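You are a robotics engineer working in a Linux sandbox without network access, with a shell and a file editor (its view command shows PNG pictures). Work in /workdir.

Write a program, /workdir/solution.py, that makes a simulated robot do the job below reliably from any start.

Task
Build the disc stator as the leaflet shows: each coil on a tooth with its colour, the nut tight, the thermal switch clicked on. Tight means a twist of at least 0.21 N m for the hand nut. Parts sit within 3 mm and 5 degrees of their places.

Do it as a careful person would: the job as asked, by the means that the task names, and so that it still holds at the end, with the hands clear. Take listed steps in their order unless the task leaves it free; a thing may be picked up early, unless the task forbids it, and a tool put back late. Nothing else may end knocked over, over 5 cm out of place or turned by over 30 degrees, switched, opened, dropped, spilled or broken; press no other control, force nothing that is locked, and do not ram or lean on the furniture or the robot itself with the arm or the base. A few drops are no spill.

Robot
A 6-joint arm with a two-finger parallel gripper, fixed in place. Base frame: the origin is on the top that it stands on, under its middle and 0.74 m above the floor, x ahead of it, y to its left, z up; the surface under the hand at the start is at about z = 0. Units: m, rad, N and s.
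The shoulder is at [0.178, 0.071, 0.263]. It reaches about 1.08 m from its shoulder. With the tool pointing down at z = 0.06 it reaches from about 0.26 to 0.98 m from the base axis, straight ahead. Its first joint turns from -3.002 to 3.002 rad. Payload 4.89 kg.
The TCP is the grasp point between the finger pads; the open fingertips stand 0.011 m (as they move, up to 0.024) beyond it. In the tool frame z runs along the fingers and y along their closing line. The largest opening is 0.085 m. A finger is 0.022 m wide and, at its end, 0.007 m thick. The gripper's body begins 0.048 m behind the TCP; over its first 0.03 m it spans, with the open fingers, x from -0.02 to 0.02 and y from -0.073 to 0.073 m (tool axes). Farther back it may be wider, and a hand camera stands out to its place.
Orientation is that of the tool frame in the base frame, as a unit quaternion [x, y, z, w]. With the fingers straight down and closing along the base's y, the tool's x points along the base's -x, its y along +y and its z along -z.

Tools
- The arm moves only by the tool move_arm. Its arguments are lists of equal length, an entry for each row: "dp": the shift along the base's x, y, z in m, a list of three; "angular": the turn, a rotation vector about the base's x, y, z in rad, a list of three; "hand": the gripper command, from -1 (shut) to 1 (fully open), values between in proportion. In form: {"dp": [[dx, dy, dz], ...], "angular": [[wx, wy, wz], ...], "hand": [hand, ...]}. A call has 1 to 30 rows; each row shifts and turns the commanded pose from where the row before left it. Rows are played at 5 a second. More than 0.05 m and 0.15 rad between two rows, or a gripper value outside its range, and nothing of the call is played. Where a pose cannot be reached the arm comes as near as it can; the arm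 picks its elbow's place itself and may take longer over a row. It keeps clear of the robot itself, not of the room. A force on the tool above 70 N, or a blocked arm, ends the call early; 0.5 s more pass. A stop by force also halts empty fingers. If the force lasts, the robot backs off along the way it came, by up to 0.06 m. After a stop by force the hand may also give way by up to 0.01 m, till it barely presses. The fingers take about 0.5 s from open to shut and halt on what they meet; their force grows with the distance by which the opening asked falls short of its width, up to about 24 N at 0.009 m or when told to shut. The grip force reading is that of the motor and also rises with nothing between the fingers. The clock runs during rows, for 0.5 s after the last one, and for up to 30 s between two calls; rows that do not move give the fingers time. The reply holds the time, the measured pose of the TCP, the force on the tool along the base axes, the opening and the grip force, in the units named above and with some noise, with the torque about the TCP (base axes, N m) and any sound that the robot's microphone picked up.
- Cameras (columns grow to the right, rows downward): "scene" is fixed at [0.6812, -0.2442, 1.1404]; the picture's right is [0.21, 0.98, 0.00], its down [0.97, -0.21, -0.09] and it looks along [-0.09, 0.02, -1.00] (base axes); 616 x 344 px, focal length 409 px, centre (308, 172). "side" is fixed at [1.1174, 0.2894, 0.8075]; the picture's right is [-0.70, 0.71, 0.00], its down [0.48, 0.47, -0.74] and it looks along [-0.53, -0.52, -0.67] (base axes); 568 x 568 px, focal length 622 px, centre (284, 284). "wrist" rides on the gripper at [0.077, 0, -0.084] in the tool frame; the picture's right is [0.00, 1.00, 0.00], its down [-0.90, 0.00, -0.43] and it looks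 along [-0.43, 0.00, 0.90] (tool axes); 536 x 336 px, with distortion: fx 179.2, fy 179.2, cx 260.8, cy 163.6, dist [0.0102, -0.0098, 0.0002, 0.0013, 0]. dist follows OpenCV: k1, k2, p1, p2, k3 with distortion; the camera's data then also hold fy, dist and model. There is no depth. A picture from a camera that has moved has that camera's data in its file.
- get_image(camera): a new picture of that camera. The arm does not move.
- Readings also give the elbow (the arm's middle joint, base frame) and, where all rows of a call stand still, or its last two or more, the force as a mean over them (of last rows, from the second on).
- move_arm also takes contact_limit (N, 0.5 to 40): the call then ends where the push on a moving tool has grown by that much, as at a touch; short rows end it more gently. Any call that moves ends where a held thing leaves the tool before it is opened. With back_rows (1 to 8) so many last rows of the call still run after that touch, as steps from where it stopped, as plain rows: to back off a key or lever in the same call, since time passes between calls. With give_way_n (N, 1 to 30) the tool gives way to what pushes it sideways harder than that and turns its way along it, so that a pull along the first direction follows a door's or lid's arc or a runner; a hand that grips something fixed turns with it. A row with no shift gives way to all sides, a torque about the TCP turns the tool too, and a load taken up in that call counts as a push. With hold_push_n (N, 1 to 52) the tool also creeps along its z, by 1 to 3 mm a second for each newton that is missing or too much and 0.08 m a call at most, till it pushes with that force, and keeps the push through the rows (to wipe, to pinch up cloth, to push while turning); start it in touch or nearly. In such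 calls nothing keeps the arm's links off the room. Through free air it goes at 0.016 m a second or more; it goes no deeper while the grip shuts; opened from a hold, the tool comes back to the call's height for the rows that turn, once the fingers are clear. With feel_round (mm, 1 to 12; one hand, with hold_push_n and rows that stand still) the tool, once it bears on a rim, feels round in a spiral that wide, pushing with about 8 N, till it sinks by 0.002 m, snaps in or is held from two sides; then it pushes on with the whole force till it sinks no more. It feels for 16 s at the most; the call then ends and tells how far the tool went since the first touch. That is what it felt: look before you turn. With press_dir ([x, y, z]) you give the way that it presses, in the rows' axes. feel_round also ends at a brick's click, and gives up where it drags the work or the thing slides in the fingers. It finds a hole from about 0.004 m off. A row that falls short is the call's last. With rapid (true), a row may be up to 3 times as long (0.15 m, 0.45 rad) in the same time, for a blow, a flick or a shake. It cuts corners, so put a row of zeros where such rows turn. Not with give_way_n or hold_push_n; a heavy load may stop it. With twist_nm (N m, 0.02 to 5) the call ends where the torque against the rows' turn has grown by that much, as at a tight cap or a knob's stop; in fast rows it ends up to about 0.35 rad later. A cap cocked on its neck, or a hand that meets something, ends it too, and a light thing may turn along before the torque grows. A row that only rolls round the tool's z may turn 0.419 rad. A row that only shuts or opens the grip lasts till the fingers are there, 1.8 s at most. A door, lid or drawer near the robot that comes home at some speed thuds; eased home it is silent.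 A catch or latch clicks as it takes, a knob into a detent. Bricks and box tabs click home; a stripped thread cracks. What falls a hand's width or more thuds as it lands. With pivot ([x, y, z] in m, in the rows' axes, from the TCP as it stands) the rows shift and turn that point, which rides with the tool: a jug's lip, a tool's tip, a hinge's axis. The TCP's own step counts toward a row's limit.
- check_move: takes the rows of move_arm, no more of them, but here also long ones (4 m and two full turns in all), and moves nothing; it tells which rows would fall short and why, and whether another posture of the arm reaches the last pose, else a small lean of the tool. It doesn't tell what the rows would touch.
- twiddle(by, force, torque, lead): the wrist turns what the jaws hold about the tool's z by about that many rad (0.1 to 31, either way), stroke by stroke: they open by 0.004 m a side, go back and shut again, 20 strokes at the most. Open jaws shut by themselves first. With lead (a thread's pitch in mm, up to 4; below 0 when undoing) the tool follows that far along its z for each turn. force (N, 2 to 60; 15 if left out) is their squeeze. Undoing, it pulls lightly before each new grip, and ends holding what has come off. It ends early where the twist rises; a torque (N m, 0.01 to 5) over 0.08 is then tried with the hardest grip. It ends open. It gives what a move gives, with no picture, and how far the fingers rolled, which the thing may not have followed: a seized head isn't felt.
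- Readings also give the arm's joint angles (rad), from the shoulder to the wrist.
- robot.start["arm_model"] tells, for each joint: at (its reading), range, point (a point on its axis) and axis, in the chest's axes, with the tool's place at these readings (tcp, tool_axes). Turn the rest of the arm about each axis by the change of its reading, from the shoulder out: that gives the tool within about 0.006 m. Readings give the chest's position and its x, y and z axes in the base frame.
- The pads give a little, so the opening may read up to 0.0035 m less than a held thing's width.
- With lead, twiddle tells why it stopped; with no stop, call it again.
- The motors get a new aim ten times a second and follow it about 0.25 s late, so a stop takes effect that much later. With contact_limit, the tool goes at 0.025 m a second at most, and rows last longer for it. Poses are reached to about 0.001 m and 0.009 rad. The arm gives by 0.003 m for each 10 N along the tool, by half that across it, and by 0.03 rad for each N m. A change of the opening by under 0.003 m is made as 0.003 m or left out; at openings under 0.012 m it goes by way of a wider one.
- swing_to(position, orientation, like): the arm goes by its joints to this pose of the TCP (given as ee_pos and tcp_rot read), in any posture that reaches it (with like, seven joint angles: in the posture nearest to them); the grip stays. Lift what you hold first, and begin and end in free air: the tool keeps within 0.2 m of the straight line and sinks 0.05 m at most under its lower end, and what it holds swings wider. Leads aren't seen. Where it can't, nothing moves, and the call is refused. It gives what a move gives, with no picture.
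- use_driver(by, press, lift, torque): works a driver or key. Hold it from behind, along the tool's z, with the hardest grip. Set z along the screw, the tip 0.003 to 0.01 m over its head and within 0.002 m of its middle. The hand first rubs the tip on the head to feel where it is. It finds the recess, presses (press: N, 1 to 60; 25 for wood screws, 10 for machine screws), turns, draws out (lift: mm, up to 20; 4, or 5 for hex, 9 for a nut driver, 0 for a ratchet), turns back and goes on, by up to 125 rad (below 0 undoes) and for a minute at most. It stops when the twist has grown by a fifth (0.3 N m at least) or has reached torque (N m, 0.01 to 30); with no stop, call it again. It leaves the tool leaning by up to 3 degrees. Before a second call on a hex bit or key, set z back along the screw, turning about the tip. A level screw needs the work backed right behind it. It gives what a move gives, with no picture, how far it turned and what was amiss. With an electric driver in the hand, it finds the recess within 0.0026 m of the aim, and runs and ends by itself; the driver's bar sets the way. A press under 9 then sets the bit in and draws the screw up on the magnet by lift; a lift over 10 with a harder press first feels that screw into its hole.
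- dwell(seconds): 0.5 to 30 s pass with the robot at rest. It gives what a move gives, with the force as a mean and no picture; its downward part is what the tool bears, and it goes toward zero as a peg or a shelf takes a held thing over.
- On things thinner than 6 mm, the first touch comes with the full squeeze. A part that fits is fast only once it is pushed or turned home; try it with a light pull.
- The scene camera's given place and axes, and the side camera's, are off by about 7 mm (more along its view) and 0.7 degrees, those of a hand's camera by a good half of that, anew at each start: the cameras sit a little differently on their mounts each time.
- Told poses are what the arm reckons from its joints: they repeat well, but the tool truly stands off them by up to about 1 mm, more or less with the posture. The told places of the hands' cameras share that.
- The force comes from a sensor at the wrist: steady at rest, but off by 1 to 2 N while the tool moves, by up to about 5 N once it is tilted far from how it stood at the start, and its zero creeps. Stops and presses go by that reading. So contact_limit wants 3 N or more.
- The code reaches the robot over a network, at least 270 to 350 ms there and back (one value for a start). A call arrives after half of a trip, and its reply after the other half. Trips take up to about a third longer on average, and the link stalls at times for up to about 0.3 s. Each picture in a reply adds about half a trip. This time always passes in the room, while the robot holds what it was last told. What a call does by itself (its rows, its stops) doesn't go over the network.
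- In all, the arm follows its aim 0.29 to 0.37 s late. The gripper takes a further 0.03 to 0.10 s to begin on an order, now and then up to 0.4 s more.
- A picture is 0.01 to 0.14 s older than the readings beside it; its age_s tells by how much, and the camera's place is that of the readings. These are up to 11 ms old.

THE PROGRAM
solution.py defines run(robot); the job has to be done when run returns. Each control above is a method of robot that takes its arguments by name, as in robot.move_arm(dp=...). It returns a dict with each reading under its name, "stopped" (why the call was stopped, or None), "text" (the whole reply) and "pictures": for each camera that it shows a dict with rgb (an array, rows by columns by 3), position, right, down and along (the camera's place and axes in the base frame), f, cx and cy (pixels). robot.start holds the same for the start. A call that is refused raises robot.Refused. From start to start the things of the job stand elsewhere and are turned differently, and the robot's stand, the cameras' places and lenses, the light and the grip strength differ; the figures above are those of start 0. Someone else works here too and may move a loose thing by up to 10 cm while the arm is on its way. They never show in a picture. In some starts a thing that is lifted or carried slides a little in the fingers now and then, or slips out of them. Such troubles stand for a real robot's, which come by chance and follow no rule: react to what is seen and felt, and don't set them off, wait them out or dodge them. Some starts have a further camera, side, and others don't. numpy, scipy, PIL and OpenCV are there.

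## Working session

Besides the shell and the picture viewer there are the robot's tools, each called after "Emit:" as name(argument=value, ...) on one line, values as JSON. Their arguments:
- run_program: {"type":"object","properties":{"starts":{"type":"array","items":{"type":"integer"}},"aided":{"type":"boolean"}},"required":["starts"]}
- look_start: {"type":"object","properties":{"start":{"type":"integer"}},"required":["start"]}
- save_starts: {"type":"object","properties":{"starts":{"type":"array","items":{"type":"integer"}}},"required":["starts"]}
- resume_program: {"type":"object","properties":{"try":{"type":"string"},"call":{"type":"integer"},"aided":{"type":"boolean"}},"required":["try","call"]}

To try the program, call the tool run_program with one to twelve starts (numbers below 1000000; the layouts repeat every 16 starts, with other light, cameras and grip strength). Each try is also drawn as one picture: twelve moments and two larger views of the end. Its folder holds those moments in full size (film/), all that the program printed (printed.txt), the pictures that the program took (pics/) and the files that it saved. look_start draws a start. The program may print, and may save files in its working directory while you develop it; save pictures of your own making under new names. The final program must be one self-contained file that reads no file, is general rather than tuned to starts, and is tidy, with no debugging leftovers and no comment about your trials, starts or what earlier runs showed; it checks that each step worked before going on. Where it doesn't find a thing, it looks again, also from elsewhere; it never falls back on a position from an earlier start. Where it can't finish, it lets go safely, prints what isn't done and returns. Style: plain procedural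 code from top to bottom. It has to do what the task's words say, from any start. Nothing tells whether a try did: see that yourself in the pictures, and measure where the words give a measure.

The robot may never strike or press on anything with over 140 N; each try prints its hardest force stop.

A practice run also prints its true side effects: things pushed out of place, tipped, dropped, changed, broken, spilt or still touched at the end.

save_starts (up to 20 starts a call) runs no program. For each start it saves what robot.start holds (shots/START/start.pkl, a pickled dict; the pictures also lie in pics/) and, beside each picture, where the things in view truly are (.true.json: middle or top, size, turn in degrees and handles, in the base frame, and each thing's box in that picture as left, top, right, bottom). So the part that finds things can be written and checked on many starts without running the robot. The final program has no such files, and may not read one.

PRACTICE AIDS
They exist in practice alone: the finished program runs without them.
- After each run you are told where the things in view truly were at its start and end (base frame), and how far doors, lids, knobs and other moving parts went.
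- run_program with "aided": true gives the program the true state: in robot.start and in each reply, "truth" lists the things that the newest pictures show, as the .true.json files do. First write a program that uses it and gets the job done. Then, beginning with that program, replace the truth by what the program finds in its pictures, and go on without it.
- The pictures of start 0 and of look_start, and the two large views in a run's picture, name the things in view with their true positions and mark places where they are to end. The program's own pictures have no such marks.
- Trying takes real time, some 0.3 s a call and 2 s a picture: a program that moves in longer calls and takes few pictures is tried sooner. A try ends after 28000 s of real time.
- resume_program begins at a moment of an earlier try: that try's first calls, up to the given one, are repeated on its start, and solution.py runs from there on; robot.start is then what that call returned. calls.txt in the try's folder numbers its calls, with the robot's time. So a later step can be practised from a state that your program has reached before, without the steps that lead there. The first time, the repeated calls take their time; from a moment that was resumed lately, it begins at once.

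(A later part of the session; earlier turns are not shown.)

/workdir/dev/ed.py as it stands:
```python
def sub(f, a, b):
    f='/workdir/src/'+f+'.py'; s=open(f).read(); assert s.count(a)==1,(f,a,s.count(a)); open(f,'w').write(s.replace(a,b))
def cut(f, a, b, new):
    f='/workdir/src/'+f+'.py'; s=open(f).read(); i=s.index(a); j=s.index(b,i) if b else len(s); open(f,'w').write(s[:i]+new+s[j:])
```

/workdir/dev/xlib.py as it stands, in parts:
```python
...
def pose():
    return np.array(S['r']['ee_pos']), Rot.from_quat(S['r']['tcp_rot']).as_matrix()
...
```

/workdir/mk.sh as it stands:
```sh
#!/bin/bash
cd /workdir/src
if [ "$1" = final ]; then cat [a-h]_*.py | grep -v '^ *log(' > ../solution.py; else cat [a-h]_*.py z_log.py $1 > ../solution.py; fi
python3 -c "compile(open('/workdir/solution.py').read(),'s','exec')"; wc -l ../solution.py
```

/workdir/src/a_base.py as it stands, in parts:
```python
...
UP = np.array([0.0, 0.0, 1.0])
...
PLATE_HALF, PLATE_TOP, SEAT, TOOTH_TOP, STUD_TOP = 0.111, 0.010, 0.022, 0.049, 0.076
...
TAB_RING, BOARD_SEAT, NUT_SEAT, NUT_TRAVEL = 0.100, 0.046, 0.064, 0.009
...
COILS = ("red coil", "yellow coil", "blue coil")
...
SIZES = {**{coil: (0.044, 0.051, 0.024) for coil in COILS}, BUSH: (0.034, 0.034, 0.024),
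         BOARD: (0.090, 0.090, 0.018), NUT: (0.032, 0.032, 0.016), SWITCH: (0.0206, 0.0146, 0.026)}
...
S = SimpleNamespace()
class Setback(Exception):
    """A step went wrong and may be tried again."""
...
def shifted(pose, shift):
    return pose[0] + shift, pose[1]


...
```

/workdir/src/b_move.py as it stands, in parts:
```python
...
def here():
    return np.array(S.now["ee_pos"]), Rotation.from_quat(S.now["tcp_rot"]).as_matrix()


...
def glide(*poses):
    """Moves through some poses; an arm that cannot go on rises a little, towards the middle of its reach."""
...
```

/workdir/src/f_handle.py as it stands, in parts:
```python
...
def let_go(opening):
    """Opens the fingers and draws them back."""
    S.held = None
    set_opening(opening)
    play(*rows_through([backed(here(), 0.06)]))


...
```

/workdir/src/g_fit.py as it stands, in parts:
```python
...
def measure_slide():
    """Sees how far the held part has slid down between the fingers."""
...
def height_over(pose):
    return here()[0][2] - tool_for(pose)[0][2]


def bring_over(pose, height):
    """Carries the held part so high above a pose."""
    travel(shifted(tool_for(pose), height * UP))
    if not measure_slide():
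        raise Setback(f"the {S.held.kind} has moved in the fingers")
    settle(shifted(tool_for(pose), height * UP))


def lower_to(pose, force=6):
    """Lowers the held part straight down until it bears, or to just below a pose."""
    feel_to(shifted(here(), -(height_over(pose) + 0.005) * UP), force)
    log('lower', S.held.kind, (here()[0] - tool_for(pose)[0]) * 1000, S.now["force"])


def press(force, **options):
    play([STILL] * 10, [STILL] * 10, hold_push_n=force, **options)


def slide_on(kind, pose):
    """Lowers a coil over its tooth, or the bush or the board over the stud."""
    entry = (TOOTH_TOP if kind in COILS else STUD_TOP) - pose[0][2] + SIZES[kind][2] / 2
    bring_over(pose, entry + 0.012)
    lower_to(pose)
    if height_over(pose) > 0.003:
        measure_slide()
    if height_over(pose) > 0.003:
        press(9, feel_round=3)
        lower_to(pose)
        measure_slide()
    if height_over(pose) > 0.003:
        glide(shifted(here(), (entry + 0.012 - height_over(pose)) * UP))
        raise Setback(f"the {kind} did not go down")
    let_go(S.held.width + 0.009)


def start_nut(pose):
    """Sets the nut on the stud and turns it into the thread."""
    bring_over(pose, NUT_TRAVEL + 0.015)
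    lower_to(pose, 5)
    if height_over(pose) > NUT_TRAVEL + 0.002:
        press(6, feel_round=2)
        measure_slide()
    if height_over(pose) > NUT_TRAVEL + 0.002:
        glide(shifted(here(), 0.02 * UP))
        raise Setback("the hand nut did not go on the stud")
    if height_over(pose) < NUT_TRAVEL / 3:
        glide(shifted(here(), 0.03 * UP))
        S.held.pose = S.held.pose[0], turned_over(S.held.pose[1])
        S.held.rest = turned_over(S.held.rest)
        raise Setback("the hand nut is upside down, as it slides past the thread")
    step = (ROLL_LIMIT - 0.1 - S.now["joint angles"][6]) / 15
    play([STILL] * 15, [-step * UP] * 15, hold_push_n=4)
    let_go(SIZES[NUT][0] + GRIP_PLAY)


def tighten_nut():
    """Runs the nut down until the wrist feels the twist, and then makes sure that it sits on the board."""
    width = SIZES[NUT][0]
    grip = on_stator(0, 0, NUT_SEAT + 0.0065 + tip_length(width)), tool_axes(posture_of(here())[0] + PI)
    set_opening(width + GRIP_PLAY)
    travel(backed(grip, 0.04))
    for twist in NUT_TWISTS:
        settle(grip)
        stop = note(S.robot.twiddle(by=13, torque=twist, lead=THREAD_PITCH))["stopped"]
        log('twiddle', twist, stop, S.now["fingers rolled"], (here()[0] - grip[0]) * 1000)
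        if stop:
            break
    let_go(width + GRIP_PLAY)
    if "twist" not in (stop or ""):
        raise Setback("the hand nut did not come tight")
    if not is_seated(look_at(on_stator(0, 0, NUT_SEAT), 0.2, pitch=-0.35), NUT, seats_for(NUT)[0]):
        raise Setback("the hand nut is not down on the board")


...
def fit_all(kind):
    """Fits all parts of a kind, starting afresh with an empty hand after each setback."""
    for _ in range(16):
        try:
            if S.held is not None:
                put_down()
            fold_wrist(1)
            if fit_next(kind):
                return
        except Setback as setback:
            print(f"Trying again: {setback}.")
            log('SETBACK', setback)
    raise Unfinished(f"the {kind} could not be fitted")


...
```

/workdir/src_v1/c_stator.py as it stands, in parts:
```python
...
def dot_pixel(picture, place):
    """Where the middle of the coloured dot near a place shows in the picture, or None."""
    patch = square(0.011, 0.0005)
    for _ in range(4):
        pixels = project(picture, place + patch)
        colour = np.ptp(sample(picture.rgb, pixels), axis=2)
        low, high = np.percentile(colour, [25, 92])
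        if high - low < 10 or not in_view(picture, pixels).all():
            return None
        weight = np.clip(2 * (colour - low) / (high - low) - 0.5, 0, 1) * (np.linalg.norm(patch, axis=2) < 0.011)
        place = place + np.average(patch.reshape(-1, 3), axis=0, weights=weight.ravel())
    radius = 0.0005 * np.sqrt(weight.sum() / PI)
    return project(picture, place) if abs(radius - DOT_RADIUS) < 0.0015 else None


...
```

Emit:
run_program(starts=[77,78,79,80,81,82,83,84,85,86,87,88], aided=false)

```text
start 77: the program ran to its end; ended at 1374 s after 610 calls; force stops 0; side effects: none; picture: runs/037_start77/film.png
truly, at the start (base frame, m): red coil middle [0.124, -0.308, 0.012], turned 60.0 degrees; yellow coil middle [0.422, -0.72, 0.012], turned -26.0 degrees; blue coil middle [0.389, -0.851, 0.012], turned 157.0 degrees; red coil middle [0.336, -0.553, 0.012], turned 146.0 degrees; yellow coil middle [0.281, -0.648, 0.012], turned 26.0 degrees; blue coil middle [0.297, -0.388, 0.012], turned 155.0 degrees; red coil middle [0.228, -0.89, 0.012], turned -51.0 degrees; yellow coil middle [0.03, -0.422, 0.012], turned -35.0 degrees; blue coil middle [-0.114, -0.332, 0.012], turned 153.0 degrees; centre bush middle [0.263, -0.818, 0.012], turned -115.0 degrees; connection board middle [-0.111, -0.509, 0.009], turned 144.0 degrees; hand nut middle [-0.201, -0.396, 0.008], turned -165.0 degrees; thermal switch middle [0.089, -0.71, 0.008], turned -31.0 degrees
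truly, at the end (base frame, m): red coil middle [0.088, -0.577, 0.034], turned -135.0 degrees; yellow coil middle [0.081, -0.5, 0.034], turned 145.0 degrees; blue coil middle [0.156, -0.479, 0.034], turned 65.0 degrees; red coil middle [0.189, -0.55, 0.034], turned -15.0 degrees; yellow coil middle [0.186, -0.508, 0.034], turned 25.0 degrees; blue coil middle [0.07, -0.54, 0.034], turned -175.0 degrees; red coil middle [0.115, -0.475, 0.034], turned 105.0 degrees; yellow coil middle [0.126, -0.595, 0.034], turned -95.0 degrees; blue coil middle [0.165, -0.584, 0.034], turned -55.0 degrees; centre bush middle [0.131, -0.534, 0.034], turned -25.0 degrees; connection board middle [0.131, -0.534, 0.055], turned 101.0 degrees; hand nut middle [0.131, -0.534, 0.072], turned 107.0 degrees; thermal switch middle [0.201, -0.463, 0.035], turned 135.0 degrees; leaflet middle [-0.118, -0.738, 0.133], turned 136.0 degrees
Trying again: the red coil slipped out of the fingers.
Trying again: the blue coil slipped out of the fingers.
Trying again: the connection board slipped out of the fingers.
The stator is built.

start 78: the program ran to its end; ended at 1110 s after 493 calls; force stops 0; side effects: none; picture: runs/037_start78/film.png
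truly, at the start (base frame, m): red coil middle [0.334, -0.165, 0.012], turned 24.0 degrees; yellow coil middle [0.838, -0.049, 0.012], turned -174.0 degrees; blue coil middle [1.005, -0.193, 0.012], turned 48.0 degrees; red coil middle [0.859, -0.377, 0.012], turned -172.0 degrees; yellow coil middle [1.029, -0.272, 0.012], turned -90.0 degrees; blue coil middle [0.32, -0.392, 0.012], turned -89.0 degrees; red coil middle [0.871, -0.254, 0.012], turned -143.0 degrees; yellow coil middle [0.595, -0.045, 0.012], turned 13.0 degrees; blue coil middle [0.357, -0.266, 0.012], turned 123.0 degrees; centre bush middle [0.909, -0.106, 0.012], turned 88.0 degrees; connection board middle [0.501, -0.267, 0.009], turned 137.0 degrees; hand nut middle [0.543, -0.382, 0.008], turned 19.0 degrees; thermal switch middle [0.911, -0.176, 0.008], turned 94.0 degrees; leaflet middle [0.694, -0.542, 0.133], turned 177.0 degrees
truly, at the end (base frame, m): red coil middle [0.617, -0.205, 0.034], turned 150.0 degrees; yellow coil middle [0.71, -0.282, 0.034], turned -50.0 degrees; blue coil middle [0.649, -0.178, 0.034], turned 110.0 degrees; red coil middle [0.723, -0.205, 0.034], turned 30.0 degrees; yellow coil middle [0.691, -0.178, 0.034], turned 70.0 degrees; blue coil middle [0.73, -0.246, 0.036], turned -10.0 degrees; red coil middle [0.671, -0.296, 0.034], turned -90.0 degrees; yellow coil middle [0.61, -0.246, 0.034], turned -170.0 degrees; blue coil middle [0.631, -0.282, 0.034], turned -130.0 degrees; centre bush middle [0.67, -0.235, 0.034], turned -47.0 degrees; connection board middle [0.67, -0.235, 0.055], turned 137.0 degrees; hand nut middle [0.67, -0.235, 0.072], turned 20.0 degrees; thermal switch middle [0.67, -0.135, 0.035], turned -180.0 degrees; leaflet middle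 [0.694, -0.542, 0.133], turned 177.0 degrees
Trying again: the fingers did not close on the blue coil.
The stator is built.

start 79: the program ran to its end; ended at 970 s after 461 calls; force stops 0; side effects: none; picture: runs/037_start79/film.png
truly, at the start (base frame, m): red coil middle [0.221, -0.279, 0.012], turned -38.0 degrees; yellow coil middle [0.706, -0.287, 0.012], turned -7.0 degrees; blue coil middle [0.756, -0.41, 0.012], turned 135.0 degrees; red coil middle [0.875, -0.43, 0.012], turned -80.0 degrees; yellow coil middle [0.513, -0.046, 0.012], turned -30.0 degrees; blue coil middle [0.297, -0.167, 0.012], turned -34.0 degrees; red coil middle [0.833, -0.213, 0.012], turned -56.0 degrees; yellow coil middle [0.1, -0.341, 0.012], turned 101.0 degrees; blue coil middle [0.168, -0.446, 0.012], turned 161.0 degrees; centre bush middle [0.605, -0.072, 0.012], turned -160.0 degrees; connection board middle [0.326, -0.416, 0.009], turned -104.0 degrees; hand nut middle [0.439, -0.449, 0.008], turned -62.0 degrees; thermal switch middle [0.536, -0.45, 0.008], turned -3.0 degrees
truly, at the end (base frame, m): red coil middle [0.47, -0.346, 0.034], turned -90.0 degrees; yellow coil middle [0.491, -0.228, 0.034], turned 70.0 degrees; blue coil middle [0.431, -0.331, 0.034], turned -130.0 degrees; red coil middle [0.523, -0.254, 0.034], turned 30.0 degrees; yellow coil middle [0.41, -0.296, 0.034], turned -170.0 degrees; blue coil middle [0.53, -0.295, 0.034], turned -10.0 degrees; red coil middle [0.418, -0.255, 0.034], turned 150.0 degrees; yellow coil middle [0.509, -0.331, 0.034], turned -50.0 degrees; blue coil middle [0.449, -0.227, 0.034], turned 110.0 degrees; centre bush middle [0.47, -0.285, 0.034], turned -115.0 degrees; connection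 board middle [0.47, -0.285, 0.055], turned -105.0 degrees; hand nut middle [0.47, -0.285, 0.072], turned -33.0 degrees; thermal switch middle [0.47, -0.185, 0.035], turned 180.0 degrees; leaflet middle [0.479, -0.602, 0.133], turned -177.0 degrees
Trying again: the fingers did not close on the red coil.
The stator is built.

start 80: the program ran to its end; ended at 979 s after 442 calls; force stops 0; side effects: none; picture: runs/037_start80/film.png
truly, at the start (base frame, m): red coil middle [0.401, -0.39, 0.012], turned 166.0 degrees; yellow coil middle [0.771, -0.341, 0.012], turned -168.0 degrees; blue coil middle [0.887, -0.393, 0.012], turned -116.0 degrees; red coil middle [0.628, -0.085, 0.012], turned 12.0 degrees; yellow coil middle [0.753, -0.058, 0.012], turned 89.0 degrees; blue coil middle [0.252, -0.207, 0.012], turned -111.0 degrees; red coil middle [0.849, -0.226, 0.012], turned -36.0 degrees; yellow coil middle [0.515, -0.026, 0.012], turned 21.0 degrees; blue coil middle [0.296, -0.386, 0.012], turned -3.0 degrees; centre bush middle [0.667, -0.296, 0.012], turned 52.0 degrees; connection board middle [0.165, -0.376, 0.009], turned 15.0 degrees; hand nut middle [0.297, -0.123, 0.008], turned -142.0 degrees; thermal switch middle [0.756, -0.273, 0.008], turned -2.0 degrees; leaflet middle [0.484, -0.557, 0.133], turned -179.0 degrees; scrap tray middle [-0.025, -0.285, 0.015], turned -180.0 degrees; leaflet middle [-0.15, -0.539, 0.133], turned -180.0 degrees
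truly, at the end (base frame, m): red coil middle [0.523, -0.204, 0.034], turned 30.0 degrees; yellow coil middle [0.51, -0.282, 0.034], turned -50.0 degrees; blue coil middle [0.431, -0.282, 0.034], turned -130.0 degrees; red coil middle [0.417, -0.204, 0.034], turned 149.0 degrees; yellow coil middle [0.49, -0.178, 0.034], turned 70.0 degrees; blue coil middle [0.449, -0.177, 0.034], turned 110.0 degrees; red coil middle [0.469, -0.296, 0.034], turned -90.0 degrees; yellow coil middle [0.41, -0.246, 0.034], turned -170.0 degrees; blue coil middle [0.53, -0.245, 0.034], turned -10.0 degrees; centre bush middle [0.47, -0.235, 0.034], turned 6.0 degrees; connection board middle [0.47, -0.235, 0.055], turned 105.0 degrees; hand nut middle [0.47, -0.235, 0.072], turned 152.0 degrees; thermal switch middle [0.47, -0.135, 0.035], turned 180.0 degrees; leaflet middle [0.484, -0.557, 0.133], turned -179.0 degrees
The stator is built.

start 81: the program ran to its end; ended at 849 s after 411 calls; force stops 0; side effects: none; picture: runs/037_start81/film.png
truly, at the start (base frame, m): red coil middle [0.356, -0.377, 0.012], turned -86.0 degrees; yellow coil middle [0.679, -0.384, 0.012], turned -119.0 degrees; blue coil middle [0.844, -0.336, 0.012], turned 136.0 degrees; red coil middle [0.708, -0.247, 0.012], turned -162.0 degrees; yellow coil middle [0.758, -0.086, 0.012], turned -92.0 degrees; blue coil middle [0.464, -0.043, 0.012], turned 111.0 degrees; red coil middle [0.966, -0.168, 0.012], turned 43.0 degrees; yellow coil middle [0.237, -0.345, 0.012], turned 141.0 degrees; blue coil middle [0.274, -0.223, 0.012], turned 145.0 degrees; centre bush middle [0.762, -0.33, 0.012], turned -105.0 degrees; connection board middle [0.347, -0.114, 0.009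], turned -110.0 degrees; hand nut middle [0.158, -0.255, 0.008], turned 4.0 degrees; thermal switch middle [0.831, -0.238, 0.008], turned 147.0 degrees; leaflet middle [0.529, -0.546, 0.133], turned -177.0 degrees
truly, at the end (base frame, m): red coil middle [0.52, -0.295, 0.034], turned -90.0 degrees; yellow coil middle [0.46, -0.246, 0.034], turned -170.0 degrees; blue coil middle [0.58, -0.246, 0.034], turned -10.0 degrees; red coil middle [0.573, -0.204, 0.034], turned 30.0 degrees; yellow coil middle [0.56, -0.281, 0.034], turned -50.0 degrees; blue coil middle [0.5, -0.178, 0.034], turned 110.0 degrees; red coil middle [0.467, -0.205, 0.034], turned 151.0 degrees; yellow coil middle [0.541, -0.177, 0.034], turned 70.0 degrees; blue coil middle [0.481, -0.282, 0.034], turned -130.0 degrees; centre bush middle [0.521, -0.235, 0.034], turned -60.0 degrees; connection board middle [0.52, -0.234, 0.055], turned -110.0 degrees; hand nut middle [0.52, -0.235, 0.072], turned 32.0 degrees; thermal switch middle [0.52, -0.135, 0.035], turned -180.0 degrees; leaflet middle [0.529, -0.546, 0.133], turned -177.0 degrees
The stator is built.

start 82: the program ran to its end; ended at 976 s after 482 calls; force stops 0; side effects: none; picture: runs/037_start82/film.png
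truly, at the start (base frame, m): red coil middle [0.185, -0.254, 0.012], turned 9.0 degrees; yellow coil middle [0.946, -0.461, 0.012], turned -7.0 degrees; blue coil middle [0.805, -0.288, 0.012], turned 50.0 degrees; red coil middle [0.584, -0.11, 0.012], turned 30.0 degrees; yellow coil middle [0.764, -0.183, 0.012], turned 22.0 degrees; blue coil middle [0.475, -0.063, 0.012], turned -130.0 degrees; red coil middle [0.843, -0.399, 0.012], turned -120.0 degrees; yellow coil middle [0.187, -0.446, 0.012], turned -109.0 degrees; blue coil middle [0.242, -0.165, 0.012], turned -6.0 degrees; centre bush middle [0.894, -0.267, 0.012], turned -65.0 degrees; connection board middle [0.339, -0.361, 0.009], turned -115.0 degrees; hand nut middle [0.234, -0.356, 0.008], turned -94.0 degrees; thermal switch middle [0.761, -0.401, 0.008], turned 16.0 degrees; scrap tray middle [0.025, -0.335, 0.015], turned -180.0 degrees
truly, at the end (base frame, m): red coil middle [0.573, -0.254, 0.034], turned 30.0 degrees; yellow coil middle [0.559, -0.331, 0.034], turned -50.0 degrees; blue coil middle [0.58, -0.295, 0.034], turned -10.0 degrees; red coil middle [0.52, -0.346, 0.034], turned -90.0 degrees; yellow coil middle [0.541, -0.227, 0.034], turned 69.0 degrees; blue coil middle [0.481, -0.331, 0.034], turned -130.0 degrees; red coil middle [0.467, -0.255, 0.034], turned 150.0 degrees; yellow coil middle [0.46, -0.296, 0.034], turned -170.0 degrees; blue coil middle [0.499, -0.227, 0.034], turned 110.0 degrees; centre bush middle [0.52, -0.285, 0.034], turned -155.0 degrees; connection board middle [0.521, -0.285, 0.055], turned -71.0 degrees; hand nut middle [0.52, -0.285, 0.072], turned -112.0 degrees; thermal switch middle [0.52, -0.185, 0.035], turned 180.0 degrees; leaflet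 middle [0.581, -0.599, 0.133], turned -176.0 degrees
Trying again: the fingers did not close on the yellow coil.
The stator is built.

start 83: the program ran to its end; ended at 1085 s after 498 calls; force stops 0; side effects: none; picture: runs/037_start83/film.png
truly, at the start (base frame, m): red coil middle [0.629, -0.41, 0.012], turned 104.0 degrees; yellow coil middle [0.842, -0.3, 0.012], turned 98.0 degrees; blue coil middle [0.717, -0.338, 0.012], turned 29.0 degrees; red coil middle [0.92, -0.431, 0.012], turned -147.0 degrees; yellow coil middle [0.735, -0.023, 0.012], turned 87.0 degrees; blue coil middle [0.168, -0.442, 0.012], turned 41.0 degrees; red coil middle [0.723, -0.158, 0.012], turned 50.0 degrees; yellow coil middle [0.327, -0.253, 0.012], turned -92.0 degrees; blue coil middle [0.342, -0.147, 0.012], turned -146.0 degrees; centre bush middle [0.989, -0.294, 0.012], turned 74.0 degrees; connection board middle [0.318, -0.394, 0.009], turned -169.0 degrees; hand nut middle [0.447, -0.427, 0.008], turned -129.0 degrees; thermal switch middle [0.723, -0.268, 0.008], turned 160.0 degrees
truly, at the end (base frame, m): red coil middle [0.573, -0.254, 0.034], turned 30.0 degrees; yellow coil middle [0.559, -0.332, 0.034], turned -50.0 degrees; blue coil middle [0.58, -0.295, 0.034], turned -10.0 degrees; red coil middle [0.52, -0.346, 0.034], turned -90.0 degrees; yellow coil middle [0.46, -0.296, 0.034], turned -169.0 degrees; blue coil middle [0.499, -0.227, 0.034], turned 110.0 degrees; red coil middle [0.467, -0.255, 0.034], turned 150.0 degrees; yellow coil middle [0.541, -0.227, 0.034], turned 70.0 degrees; blue coil middle [0.481, -0.332, 0.034], turned -130.0 degrees; centre bush middle [0.52, -0.285, 0.034], turned 54.0 degrees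; connection board middle [0.52, -0.285, 0.055], turned -123.0 degrees; hand nut middle [0.52, -0.285, 0.072], turned -153.0 degrees; thermal switch middle [0.52, -0.185, 0.035], turned 180.0 degrees; leaflet middle [0.585, -0.575, 0.133], turned 176.0 degrees
Trying again: the fingers did not close on the red coil.
Trying again: the yellow coil slipped out of the fingers.
Trying again: the centre bush slipped out of the fingers.
The stator is built.

start 84: the program ran to its end; ended at 1474 s after 636 calls; force stops 0; side effects: none; picture: runs/037_start84/film.png
truly, at the start (base frame, m): red coil middle [0.139, -0.457, 0.012], turned 41.0 degrees; yellow coil middle [0.371, -0.9, 0.012], turned 80.0 degrees; blue coil middle [0.152, -0.67, 0.012], turned -25.0 degrees; red coil middle [0.425, -0.765, 0.012], turned -177.0 degrees; yellow coil middle [0.468, -0.937, 0.012], turned 2.0 degrees; blue coil middle [0.285, -0.378, 0.012], turned -63.0 degrees; red coil middle [0.543, -0.754, 0.012], turned -127.0 degrees; yellow coil middle [0.025, -0.438, 0.012], turned 52.0 degrees; blue coil middle [0.344, -0.441, 0.012], turned 3.0 degrees; centre bush middle [0.68, -0.613, 0.012], turned 137.0 degrees; connection board middle [0.08, -0.52, 0.009], turned 136.0 degrees; hand nut middle [0.258, -0.474, 0.008], turned 98.0 degrees; thermal switch middle [0.263, -0.804, 0.008], turned 165.0 degrees
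truly, at the end (base frame, m): red coil middle [0.366, -0.656, 0.034], turned -15.0 degrees; yellow coil middle [0.363, -0.615, 0.034], turned 25.0 degrees; blue coil middle [0.343, -0.69, 0.034], turned -55.0 degrees; red coil middle [0.264, -0.682, 0.034], turned -135.0 degrees; yellow coil middle [0.303, -0.701, 0.034], turned -95.0 degrees; blue coil middle [0.333, -0.584, 0.034], turned 65.0 degrees; red coil middle [0.292, -0.581, 0.034], turned 105.0 degrees; yellow coil middle [0.258, -0.606, 0.034], turned 145.0 degrees; blue coil middle [0.247, -0.646, 0.034], turned -175.0 degrees; centre bush middle [0.307, -0.64, 0.034], turned 46.0 degrees; connection board middle [0.308, -0.64, 0.055], turned -179.0 degrees; hand nut middle [0.308, -0.64, 0.072], turned 79.0 degrees; thermal switch middle [0.378, -0.569, 0.035], turned 135.0 degrees; leaflet middle [0.021, -0.772, 0.133], turned 131.0 degrees
Trying again: the yellow coil slipped out of the fingers.
Trying again: the blue coil slipped out of the fingers.
Trying again: the thermal switch slipped out of the fingers.
Trying again: the thermal switch slipped out of the fingers.
The stator is built.

start 85: the program ran to its end; ended at 835 s after 405 calls; force stops 0; side effects: none; picture: runs/037_start85/film.png
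truly, at the start (base frame, m): red coil middle [0.353, -0.439, 0.012], turned 61.0 degrees; yellow coil middle [0.433, -0.132, 0.012], turned 109.0 degrees; blue coil middle [0.726, -0.318, 0.012], turned 30.0 degrees; red coil middle [0.7, -0.208, 0.012], turned 56.0 degrees; yellow coil middle [0.618, -0.259, 0.012], turned 68.0 degrees; blue coil middle [0.358, -0.123, 0.012], turned -95.0 degrees; red coil middle [0.596, -0.401, 0.012], turned 137.0 degrees; yellow coil middle [0.196, -0.118, 0.012], turned 20.0 degrees; blue coil middle [0.104, -0.293, 0.012], turned 67.0 degrees; centre bush middle [0.428, -0.441, 0.012], turned 158.0 degrees; connection board middle [0.233, -0.3, 0.009], turned 170.0 degrees; hand nut middle [0.149, -0.518, 0.008], turned 109.0 degrees; thermal switch middle [0.855, -0.401, 0.008], turned -175.0 degrees
truly, at the end (base frame, m): red coil middle [0.473, -0.255, 0.034], turned 30.0 degrees; yellow coil middle [0.441, -0.227, 0.034], turned 70.0 degrees; blue coil middle [0.48, -0.296, 0.034], turned -10.0 degrees; red coil middle [0.368, -0.254, 0.034], turned 150.0 degrees; yellow coil middle [0.46, -0.331, 0.034], turned -50.0 degrees; blue coil middle [0.381, -0.331, 0.034], turned -130.0 degrees; red coil middle [0.421, -0.345, 0.034], turned -90.0 degrees; yellow coil middle [0.36, -0.296, 0.034], turned -170.0 degrees; blue coil middle [0.399, -0.227, 0.034], turned 110.0 degrees; centre bush middle [0.42, -0.285, 0.034], turned -112.0 degrees; connection board middle [0.42, -0.285, 0.055], turned -142.0 degrees; hand nut middle [0.42, -0.285, 0.072], turned -156.0 degrees; thermal switch middle [0.42, -0.185, 0.035], turned 180.0 degrees; leaflet middle [0.485, -0.591, 0.133], turned -179.0 degrees
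The stator is built.

start 86: the program ran to its end; ended at 993 s after 478 calls; force stops 0; side effects: none; picture: runs/037_start86/film.png
truly, at the start (base frame, m): red coil middle [0.523, -0.36, 0.012], turned -86.0 degrees; yellow coil middle [0.953, -0.229, 0.012], turned -13.0 degrees; blue coil middle [0.681, -0.173, 0.012], turned -2.0 degrees; red coil middle [0.794, -0.304, 0.012], turned -135.0 degrees; yellow coil middle [0.653, -0.237, 0.012], turned 88.0 degrees; blue coil middle [0.293, -0.101, 0.012], turned 49.0 degrees; red coil middle [0.803, -0.112, 0.012], turned -11.0 degrees; yellow coil middle [0.513, -0.033, 0.012], turned -107.0 degrees; blue coil middle [0.447, -0.383, 0.012], turned -123.0 degrees; centre bush middle [0.771, -0.405, 0.012], turned -164.0 degrees; connection board middle [0.207, -0.402, 0.009], turned 18.0 degrees; hand nut middle [0.166, -0.134, 0.008], turned 176.0 degrees; thermal switch middle [0.656, -0.414, 0.008], turned 130.0 degrees
truly, at the end (base frame, m): red coil middle [0.417, -0.205, 0.034], turned 149.0 degrees; yellow coil middle [0.491, -0.178, 0.034], turned 70.0 degrees; blue coil middle [0.53, -0.245, 0.034], turned -10.0 degrees; red coil middle [0.47, -0.296, 0.034], turned -90.0 degrees; yellow coil middle [0.41, -0.246, 0.034], turned -171.0 degrees; blue coil middle [0.449, -0.178, 0.034], turned 110.0 degrees; red coil middle [0.523, -0.204, 0.034], turned 30.0 degrees; yellow coil middle [0.51, -0.281, 0.034], turned -50.0 degrees; blue coil middle [0.431, -0.282, 0.034], turned -130.0 degrees; centre bush middle [0.47, -0.235, 0.034], turned 150.0 degrees; connection board middle [0.47, -0.235, 0.055], turned 148.0 degrees; hand nut middle [0.47, -0.235, 0.072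], turned 118.0 degrees; thermal switch middle [0.47, -0.135, 0.035], turned 180.0 degrees; leaflet middle [0.505, -0.552, 0.133], turned 177.0 degrees
Trying again: the fingers did not close on the red coil.
Trying again: the thermal switch slipped out of the fingers.
Trying again: the thermal switch slipped out of the fingers.
The stator is built.

start 87: the program ran to its end; ended at 1103 s after 517 calls; force stops 0; side effects: none; picture: runs/037_start87/film.png
truly, at the start (base frame, m): red coil middle [0.253, -0.217, 0.012], turned 159.0 degrees; yellow coil middle [0.413, -0.644, 0.012], turned 147.0 degrees; blue coil middle [0.262, -0.698, 0.012], turned 114.0 degrees; red coil middle [0.568, -0.677, 0.012], turned 180.0 degrees; yellow coil middle [0.407, -0.525, 0.012], turned -38.0 degrees; blue coil middle [0.281, -0.361, 0.012], turned -134.0 degrees; red coil middle [0.47, -0.819, 0.012], turned -159.0 degrees; yellow coil middle [-0.195, -0.375, 0.012], turned 89.0 degrees; blue coil middle [0.092, -0.61, 0.012], turned 2.0 degrees; centre bush middle [0.35, -0.419, 0.012], turned 35.0 degrees; connection board middle [-0.042, -0.442, 0.009], turned -131.0 degrees; hand nut middle [-0.006, -0.255, 0.008], turned -130.0 degrees; thermal switch middle [0.323, -0.589, 0.008], turned -143.0 degrees
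truly, at the end (base frame, m): red coil middle [0.123, -0.542, 0.034], turned -135.0 degrees; yellow coil middle [0.116, -0.464, 0.034], turned 145.0 degrees; blue coil middle [0.192, -0.444, 0.034], turned 65.0 degrees; red coil middle [0.225, -0.515, 0.034], turned -15.0 degrees; yellow coil middle [0.221, -0.472, 0.034], turned 25.0 degrees; blue coil middle [0.105, -0.504, 0.034], turned -175.0 degrees; red coil middle [0.15, -0.439, 0.034], turned 105.0 degrees; yellow coil middle [0.16, -0.559, 0.034], turned -95.0 degrees; blue coil middle [0.201, -0.549, 0.034], turned -55.0 degrees; centre bush middle [0.166, -0.498, 0.034], turned -57.0 degrees; connection board middle [0.166, -0.499, 0.055], turned 139.0 degrees; hand nut middle [0.166, -0.499, 0.072], turned 124.0 degrees; thermal switch middle [0.237, -0.428, 0.035], turned 135.0 degrees; leaflet middle [-0.006, -0.724, 0.133], turned 135.0 degrees
Trying again: the fingers did not close on the centre bush.
Trying again: the connection board slipped out of the fingers.
Trying again: the arm stopped on its way: stopped in row 1: the held thing left the tool; the commanded pose is now the measured one.
The stator is built.

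start 88: the program ran to its end; ended at 977 s after 474 calls; force stops 0; side effects: none; picture: runs/037_start88/film.png
truly, at the start (base frame, m): red coil middle [0.57, -0.06, 0.012], turned -131.0 degrees; yellow coil middle [0.538, -0.433, 0.012], turned -1.0 degrees; blue coil middle [0.779, -0.129, 0.012], turned 147.0 degrees; red coil middle [0.635, -0.428, 0.012], turned 89.0 degrees; yellow coil middle [0.93, -0.312, 0.012], turned -30.0 degrees; blue coil middle [0.176, -0.492, 0.012], turned 147.0 degrees; red coil middle [0.829, -0.32, 0.012], turned 123.0 degrees; yellow coil middle [0.283, -0.054, 0.012], turned -16.0 degrees; blue coil middle [0.323, -0.386, 0.012], turned -8.0 degrees; centre bush middle [0.835, -0.515, 0.012], turned -111.0 degrees; connection board middle [0.361, -0.175, 0.009], turned 74.0 degrees; hand nut middle [0.151, -0.405, 0.008], turned 133.0 degrees; thermal switch middle [0.838, -0.126, 0.008], turned -5.0 degrees; leaflet middle [0.519, -0.596, 0.133], turned -178.0 degrees; scrap tray middle [0.025, -0.335, 0.015], turned -180.0 degrees; new carbon brush middle [0.047, -0.22, 0.029], turned -180.0 degrees
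truly, at the end (base frame, m): red coil middle [0.52, -0.346, 0.034], turned -90.0 degrees; yellow coil middle [0.461, -0.296, 0.034], turned -170.0 degrees; blue coil middle [0.58, -0.296, 0.034], turned -10.0 degrees; red coil middle [0.573, -0.255, 0.034], turned 30.0 degrees; yellow coil middle [0.56, -0.331, 0.034], turned -50.0 degrees; blue coil middle [0.5, -0.228, 0.034], turned 110.0 degrees; red coil middle [0.467, -0.255, 0.034], turned 151.0 degrees; yellow coil middle [0.541, -0.228, 0.034], turned 70.0 degrees; blue coil middle [0.481, -0.332, 0.034], turned -130.0 degrees; centre bush middle [0.52, -0.285, 0.034], turned -88.0 degrees; connection board middle [0.52, -0.285, 0.055], turned 120.0 degrees; hand nut middle [0.52, -0.285, 0.072], turned 160.0 degrees; thermal switch middle [0.52, -0.185, 0.035], turned -180.0 degrees; leaflet middle [0.519, -0.596, 0.133], turned -178.0 degrees
Trying again: the blue coil slipped out of the fingers.
Trying again: the blue coil slipped out of the fingers.
The stator is built.
```

```bash
cd /workdir/runs; grep -E "blue" 037_start78/log.txt | grep -E "grip|held|lower|seated|follow" | cut -c1-150; echo; grep -hE "lower (red|yellow|blue)" 037*/log.txt 033*/log.txt | awk '{gsub(/\]/,"",$9); printf "%s ", $9}' | tr ' ' '\n' | sort -n | awk '{printf "%s ", $1}'; ls 037_start78/film | tail -5
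```

```text
360 c194 p41 seated blue coil [1.78 -5.50 0.00] 0.25 False
360 c194 p41 seated blue coil [3.18 3.01 0.00] 0.25 False
360 c194 p41 seated blue coil [-5.40 0.62 0.00] 0.25 False
422 c215 p47 follow blue coil [0.3574 -0.2658 0.012] [-0.0012 0.0003 0.] 0.005414 0.975
432 c220 p47 grip blue coil 0.044 [0.0003 -0.0002 0.0002]
438 c223 p48 held blue coil [0.6725 -0.0085 -0.1893] 0.65
443 c226 p48 lower blue coil [0.10 0.43 25.60] (0.1 -0.1 1)
443 c227 p49 held blue coil [0.4577 0.0337 0.1138] 0.6125
450 c229 p49 lower blue coil [-0.9979 0.6298 -0.1994] (0.9 -0.4 0.8)
450 c230 p50 held blue coil [0.47 -0.06 1.40] 0.8875
457 c235 p51 seated blue coil [1.62 -4.57 0.00] 0.25 False
457 c235 p51 seated blue coil [0.5678 -0.1545 0.] 1 True
457 c235 p51 seated blue coil [-4.85 0.91 0.00] 0.25 False
463 c239 p52 follow blue coil [1.0061 -0.1923 0.012] [-0.0015 0.0002 0.] -0.006768 0.9875
471 c243 p52 grip blue coil 0 [0.0003 0.0002 -0.0006]
478 c248 p53 seated blue coil [1.82 -4.87 0.00] 0.25 False
478 c248 p53 seated blue coil [0.4919 -0.1694 0.] 1 True
478 c248 p53 seated blue coil [-4.31 0.84 0.00] 0.25 False
546 c268 p59 follow blue coil [0.9522 -0.2663 0.012] [-0.0002 -0.0001 0.] 0.00484 1
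555 c272 p59 grip blue coil 0.044 [0.0001 0.0003 0.0001]
580 c286 p61 follow blue coil [0.8214 -0.024 0.012] [0.0001 -0.0001 0.] 0.00216 1
588 c289 p61 grip blue coil 0.044 [-0.0003 -0.0002 -0.0002]
595 c292 p62 held blue coil [0.0055 -0.0417 -0.2457] 0.7
602 c295 p62 lower blue coil [-0.2971 0.1674 0.2005] (1.2 0.5 0.4)
608 c300 p63 seated blue coil [0.2412 -1.0595 0.] 1 True
608 c300 p63 seated blue coil [0.6981 -0.4371 0.] 1 True
608 c300 p63 seated blue coil [-5.18 0.20 0.00] 0.25 False
615 c305 p64 follow blue coil [0.3213 -0.3921 0.012] [-0.0016 0.0006 0.] -0.02109 0.925
622 c308 p64 grip blue coil 0.044 [0.0001 0. 0.0001]
627 c311 p65 held blue coil [0.31 -0.23 -1.89] 0.875
631 c313 p65 lower blue coil [0.34 0.17 23.51] (0.1 0.5 0.4)
631 c314 p66 held blue coil [0.297 0.0112 0.7734] 0.9375
638 c316 p66 lower blue coil [-0.76 0.27 2.01] (0.8 -0.5 0.9)
638 c317 p67 held blue coil [0.5889 0.0753 0.1526] 0.975
644 c322 p68 seated blue coil [0.4537 -0.5967 0.] 1 True
644 c322 p68 seated blue coil [0.9359 -0.0561 0.] 1 True
644 c322 p68 seated blue coil [0.4768 -0.5794 0.] 0.975 True

-4.50 -1.62 -1.37 -1.0145 -0.5997 -0.5019 -0.5013 -0.5004 -0.4996 -0.4016 -0.4009 -0.4 -0.4 -0.3983 -0.3972 -0.3023 -0.3005 -0.3 -0.3 -0.3 -0.3 -0.2998 -0.2996 -0.265 -0.2028 -0.2016 -0.2007 -0.2006 -0.2006 -0.2006 -0.2003 -0.2003 -0.2003 -0.2003 -0.2002 -0.2002 -0.2001 -0.2001 -0.2 -0.2 -0.1998 -0.1997 -0.1996 -0.1994 -0.1984 -0.1981 -0.1973 -0.1971 -0.1964 -0.141 -0.1033 -0.1013 -0.1007 -0.1006 -0.1005 -0.1004 -0.1004 -0.1004 -0.1003 -0.1003 -0.1002 -0.1002 -0.1002 -0.1001 -0.1001 -0.1 -0.1 -0.1 -0.1 -0.1 -0.1 -0.10 -0.0999 -0.0999 -0.0999 -0.0998 -0.0996 -0.0996 -0.0996 -0.0995 -0.0995 -0.0991 -0.0991 -0.0989 -0.0989 -0.0988 -0.0986 -0.098 -0.0978 -0.0972 -0.0968 -0.0957 -0.0833 -0.0028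 -0.0014 -0.0014 -0.0013 -0.0013 -0.0009 -0.0009 -0.0007 -0.0007 -0.0007 -0.0004 -0.0002 -0.0002 -0. -0. -0. -0. -0. -0. 0. 0. 0. 0. 0. 0. 0.0002 0.0003 0.0004 0.0004 0.0004 0.0005 0.0005 0.0008 0.0009 0.0011 0.0017 0.0022 0.0025 0.0034 0.0947 0.0971 0.0987 0.0998 0.0998 0.0999 0.1 0.1 0.1 0.1 0.1001 0.1001 0.1002 0.1002 0.1002 0.1003 0.1003 0.1004 0.1004 0.1005 0.1005 0.1006 0.1007 0.1008 0.1008 0.1008 0.1009 0.1014 0.1018 0.1018 0.1024 0.1031 0.1034 0.1037 0.1045 0.1984 0.1991 0.1995 0.1995 0.1996 0.1997 0.1998 0.1999 0.2 0.2 0.2 0.2 0.2 0.20 0.20 0.2001 0.2001 0.2001 0.2002 0.2003 0.2005 0.2006 0.2007 0.2016 0.2019 0.2045 0.2689 0.2992 0.2992 0.2996 0.2996 0.2998 0.2999 0.2999 0.3003 0.3006 0.3009 0.301 0.3028 0.3983 0.3996 0.4005 0.401 0.4026 0.4838 0.4999 0.5009 0.598 2.01 3.70 3.80 22.13 23.51 24.20 24.30 24.40 24.40 24.40 24.50 24.50 24.50 24.70 24.70 24.80 24.90 24.90 25.00 25.00 25.10 25.10 25.20 25.30 25.30 25.40 25.60 25.80 07_478s.png
08_661s.png
09_825s.png
10_988s.png
11_1110s.png
```

```bash
cd /workdir/dev; cat > e11.py <<'E'
from ed import *
cut('g_fit','def slide_on','def start_nut','''def is_down(pose, margin):
    """Whether the held part is down at a pose, allowing for how it has slid in the fingers."""
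    if height_over(pose) > margin:
        measure_slide()
    return height_over(pose) <= margin


def slide_on(kind, pose):
    """Lowers a coil over its tooth, or the bush or the board over the stud."""
    entry = (TOOTH_TOP if kind in COILS else STUD_TOP) - pose[0][2] + SIZES[kind][2] / 2
    bring_over(pose, entry + 0.012)
    lower_to(pose)
    for force in (9, 14):
        if not is_down(pose, 0.0012):
            press(force, feel_round=3)
            lower_to(pose)
    if not is_down(pose, 0.0017):
        glide(shifted(here(), (entry + 0.012 - height_over(pose)) * UP))
        raise Setback(f"the {kind} did not go down")
    let_go(S.held.width + 0.009)


''')
sub('g_fit','''    if height_over(pose) > NUT_TRAVEL + 0.002:
        press(6, feel_round=2)
        measure_slide()
    if height_over(pose) > NUT_TRAVEL + 0.002:
''','''    if not is_down(pose, NUT_TRAVEL + 0.002):
        press(6, feel_round=2)
    if not is_down(pose, NUT_TRAVEL + 0.002):
''')
sub('g_fit','except Setback as setback','except (Setback, S.robot.Refused) as setback')
sub('g_fit','''S.now["fingers rolled"], (''','''S.now["fingers rolled"], [l for l in S.now["text"].split("\\n") if "heard" in l], S.now["moment"], (''')
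sub('c_stator','weights=weight.ravel())','weights=weight.ravel() + 1e-9)')
E
python3 e11.py; cd ..; ./mk.sh; rm -rf src_v2; cp -r src src_v2
```

```text
1385 ../solution.py
```

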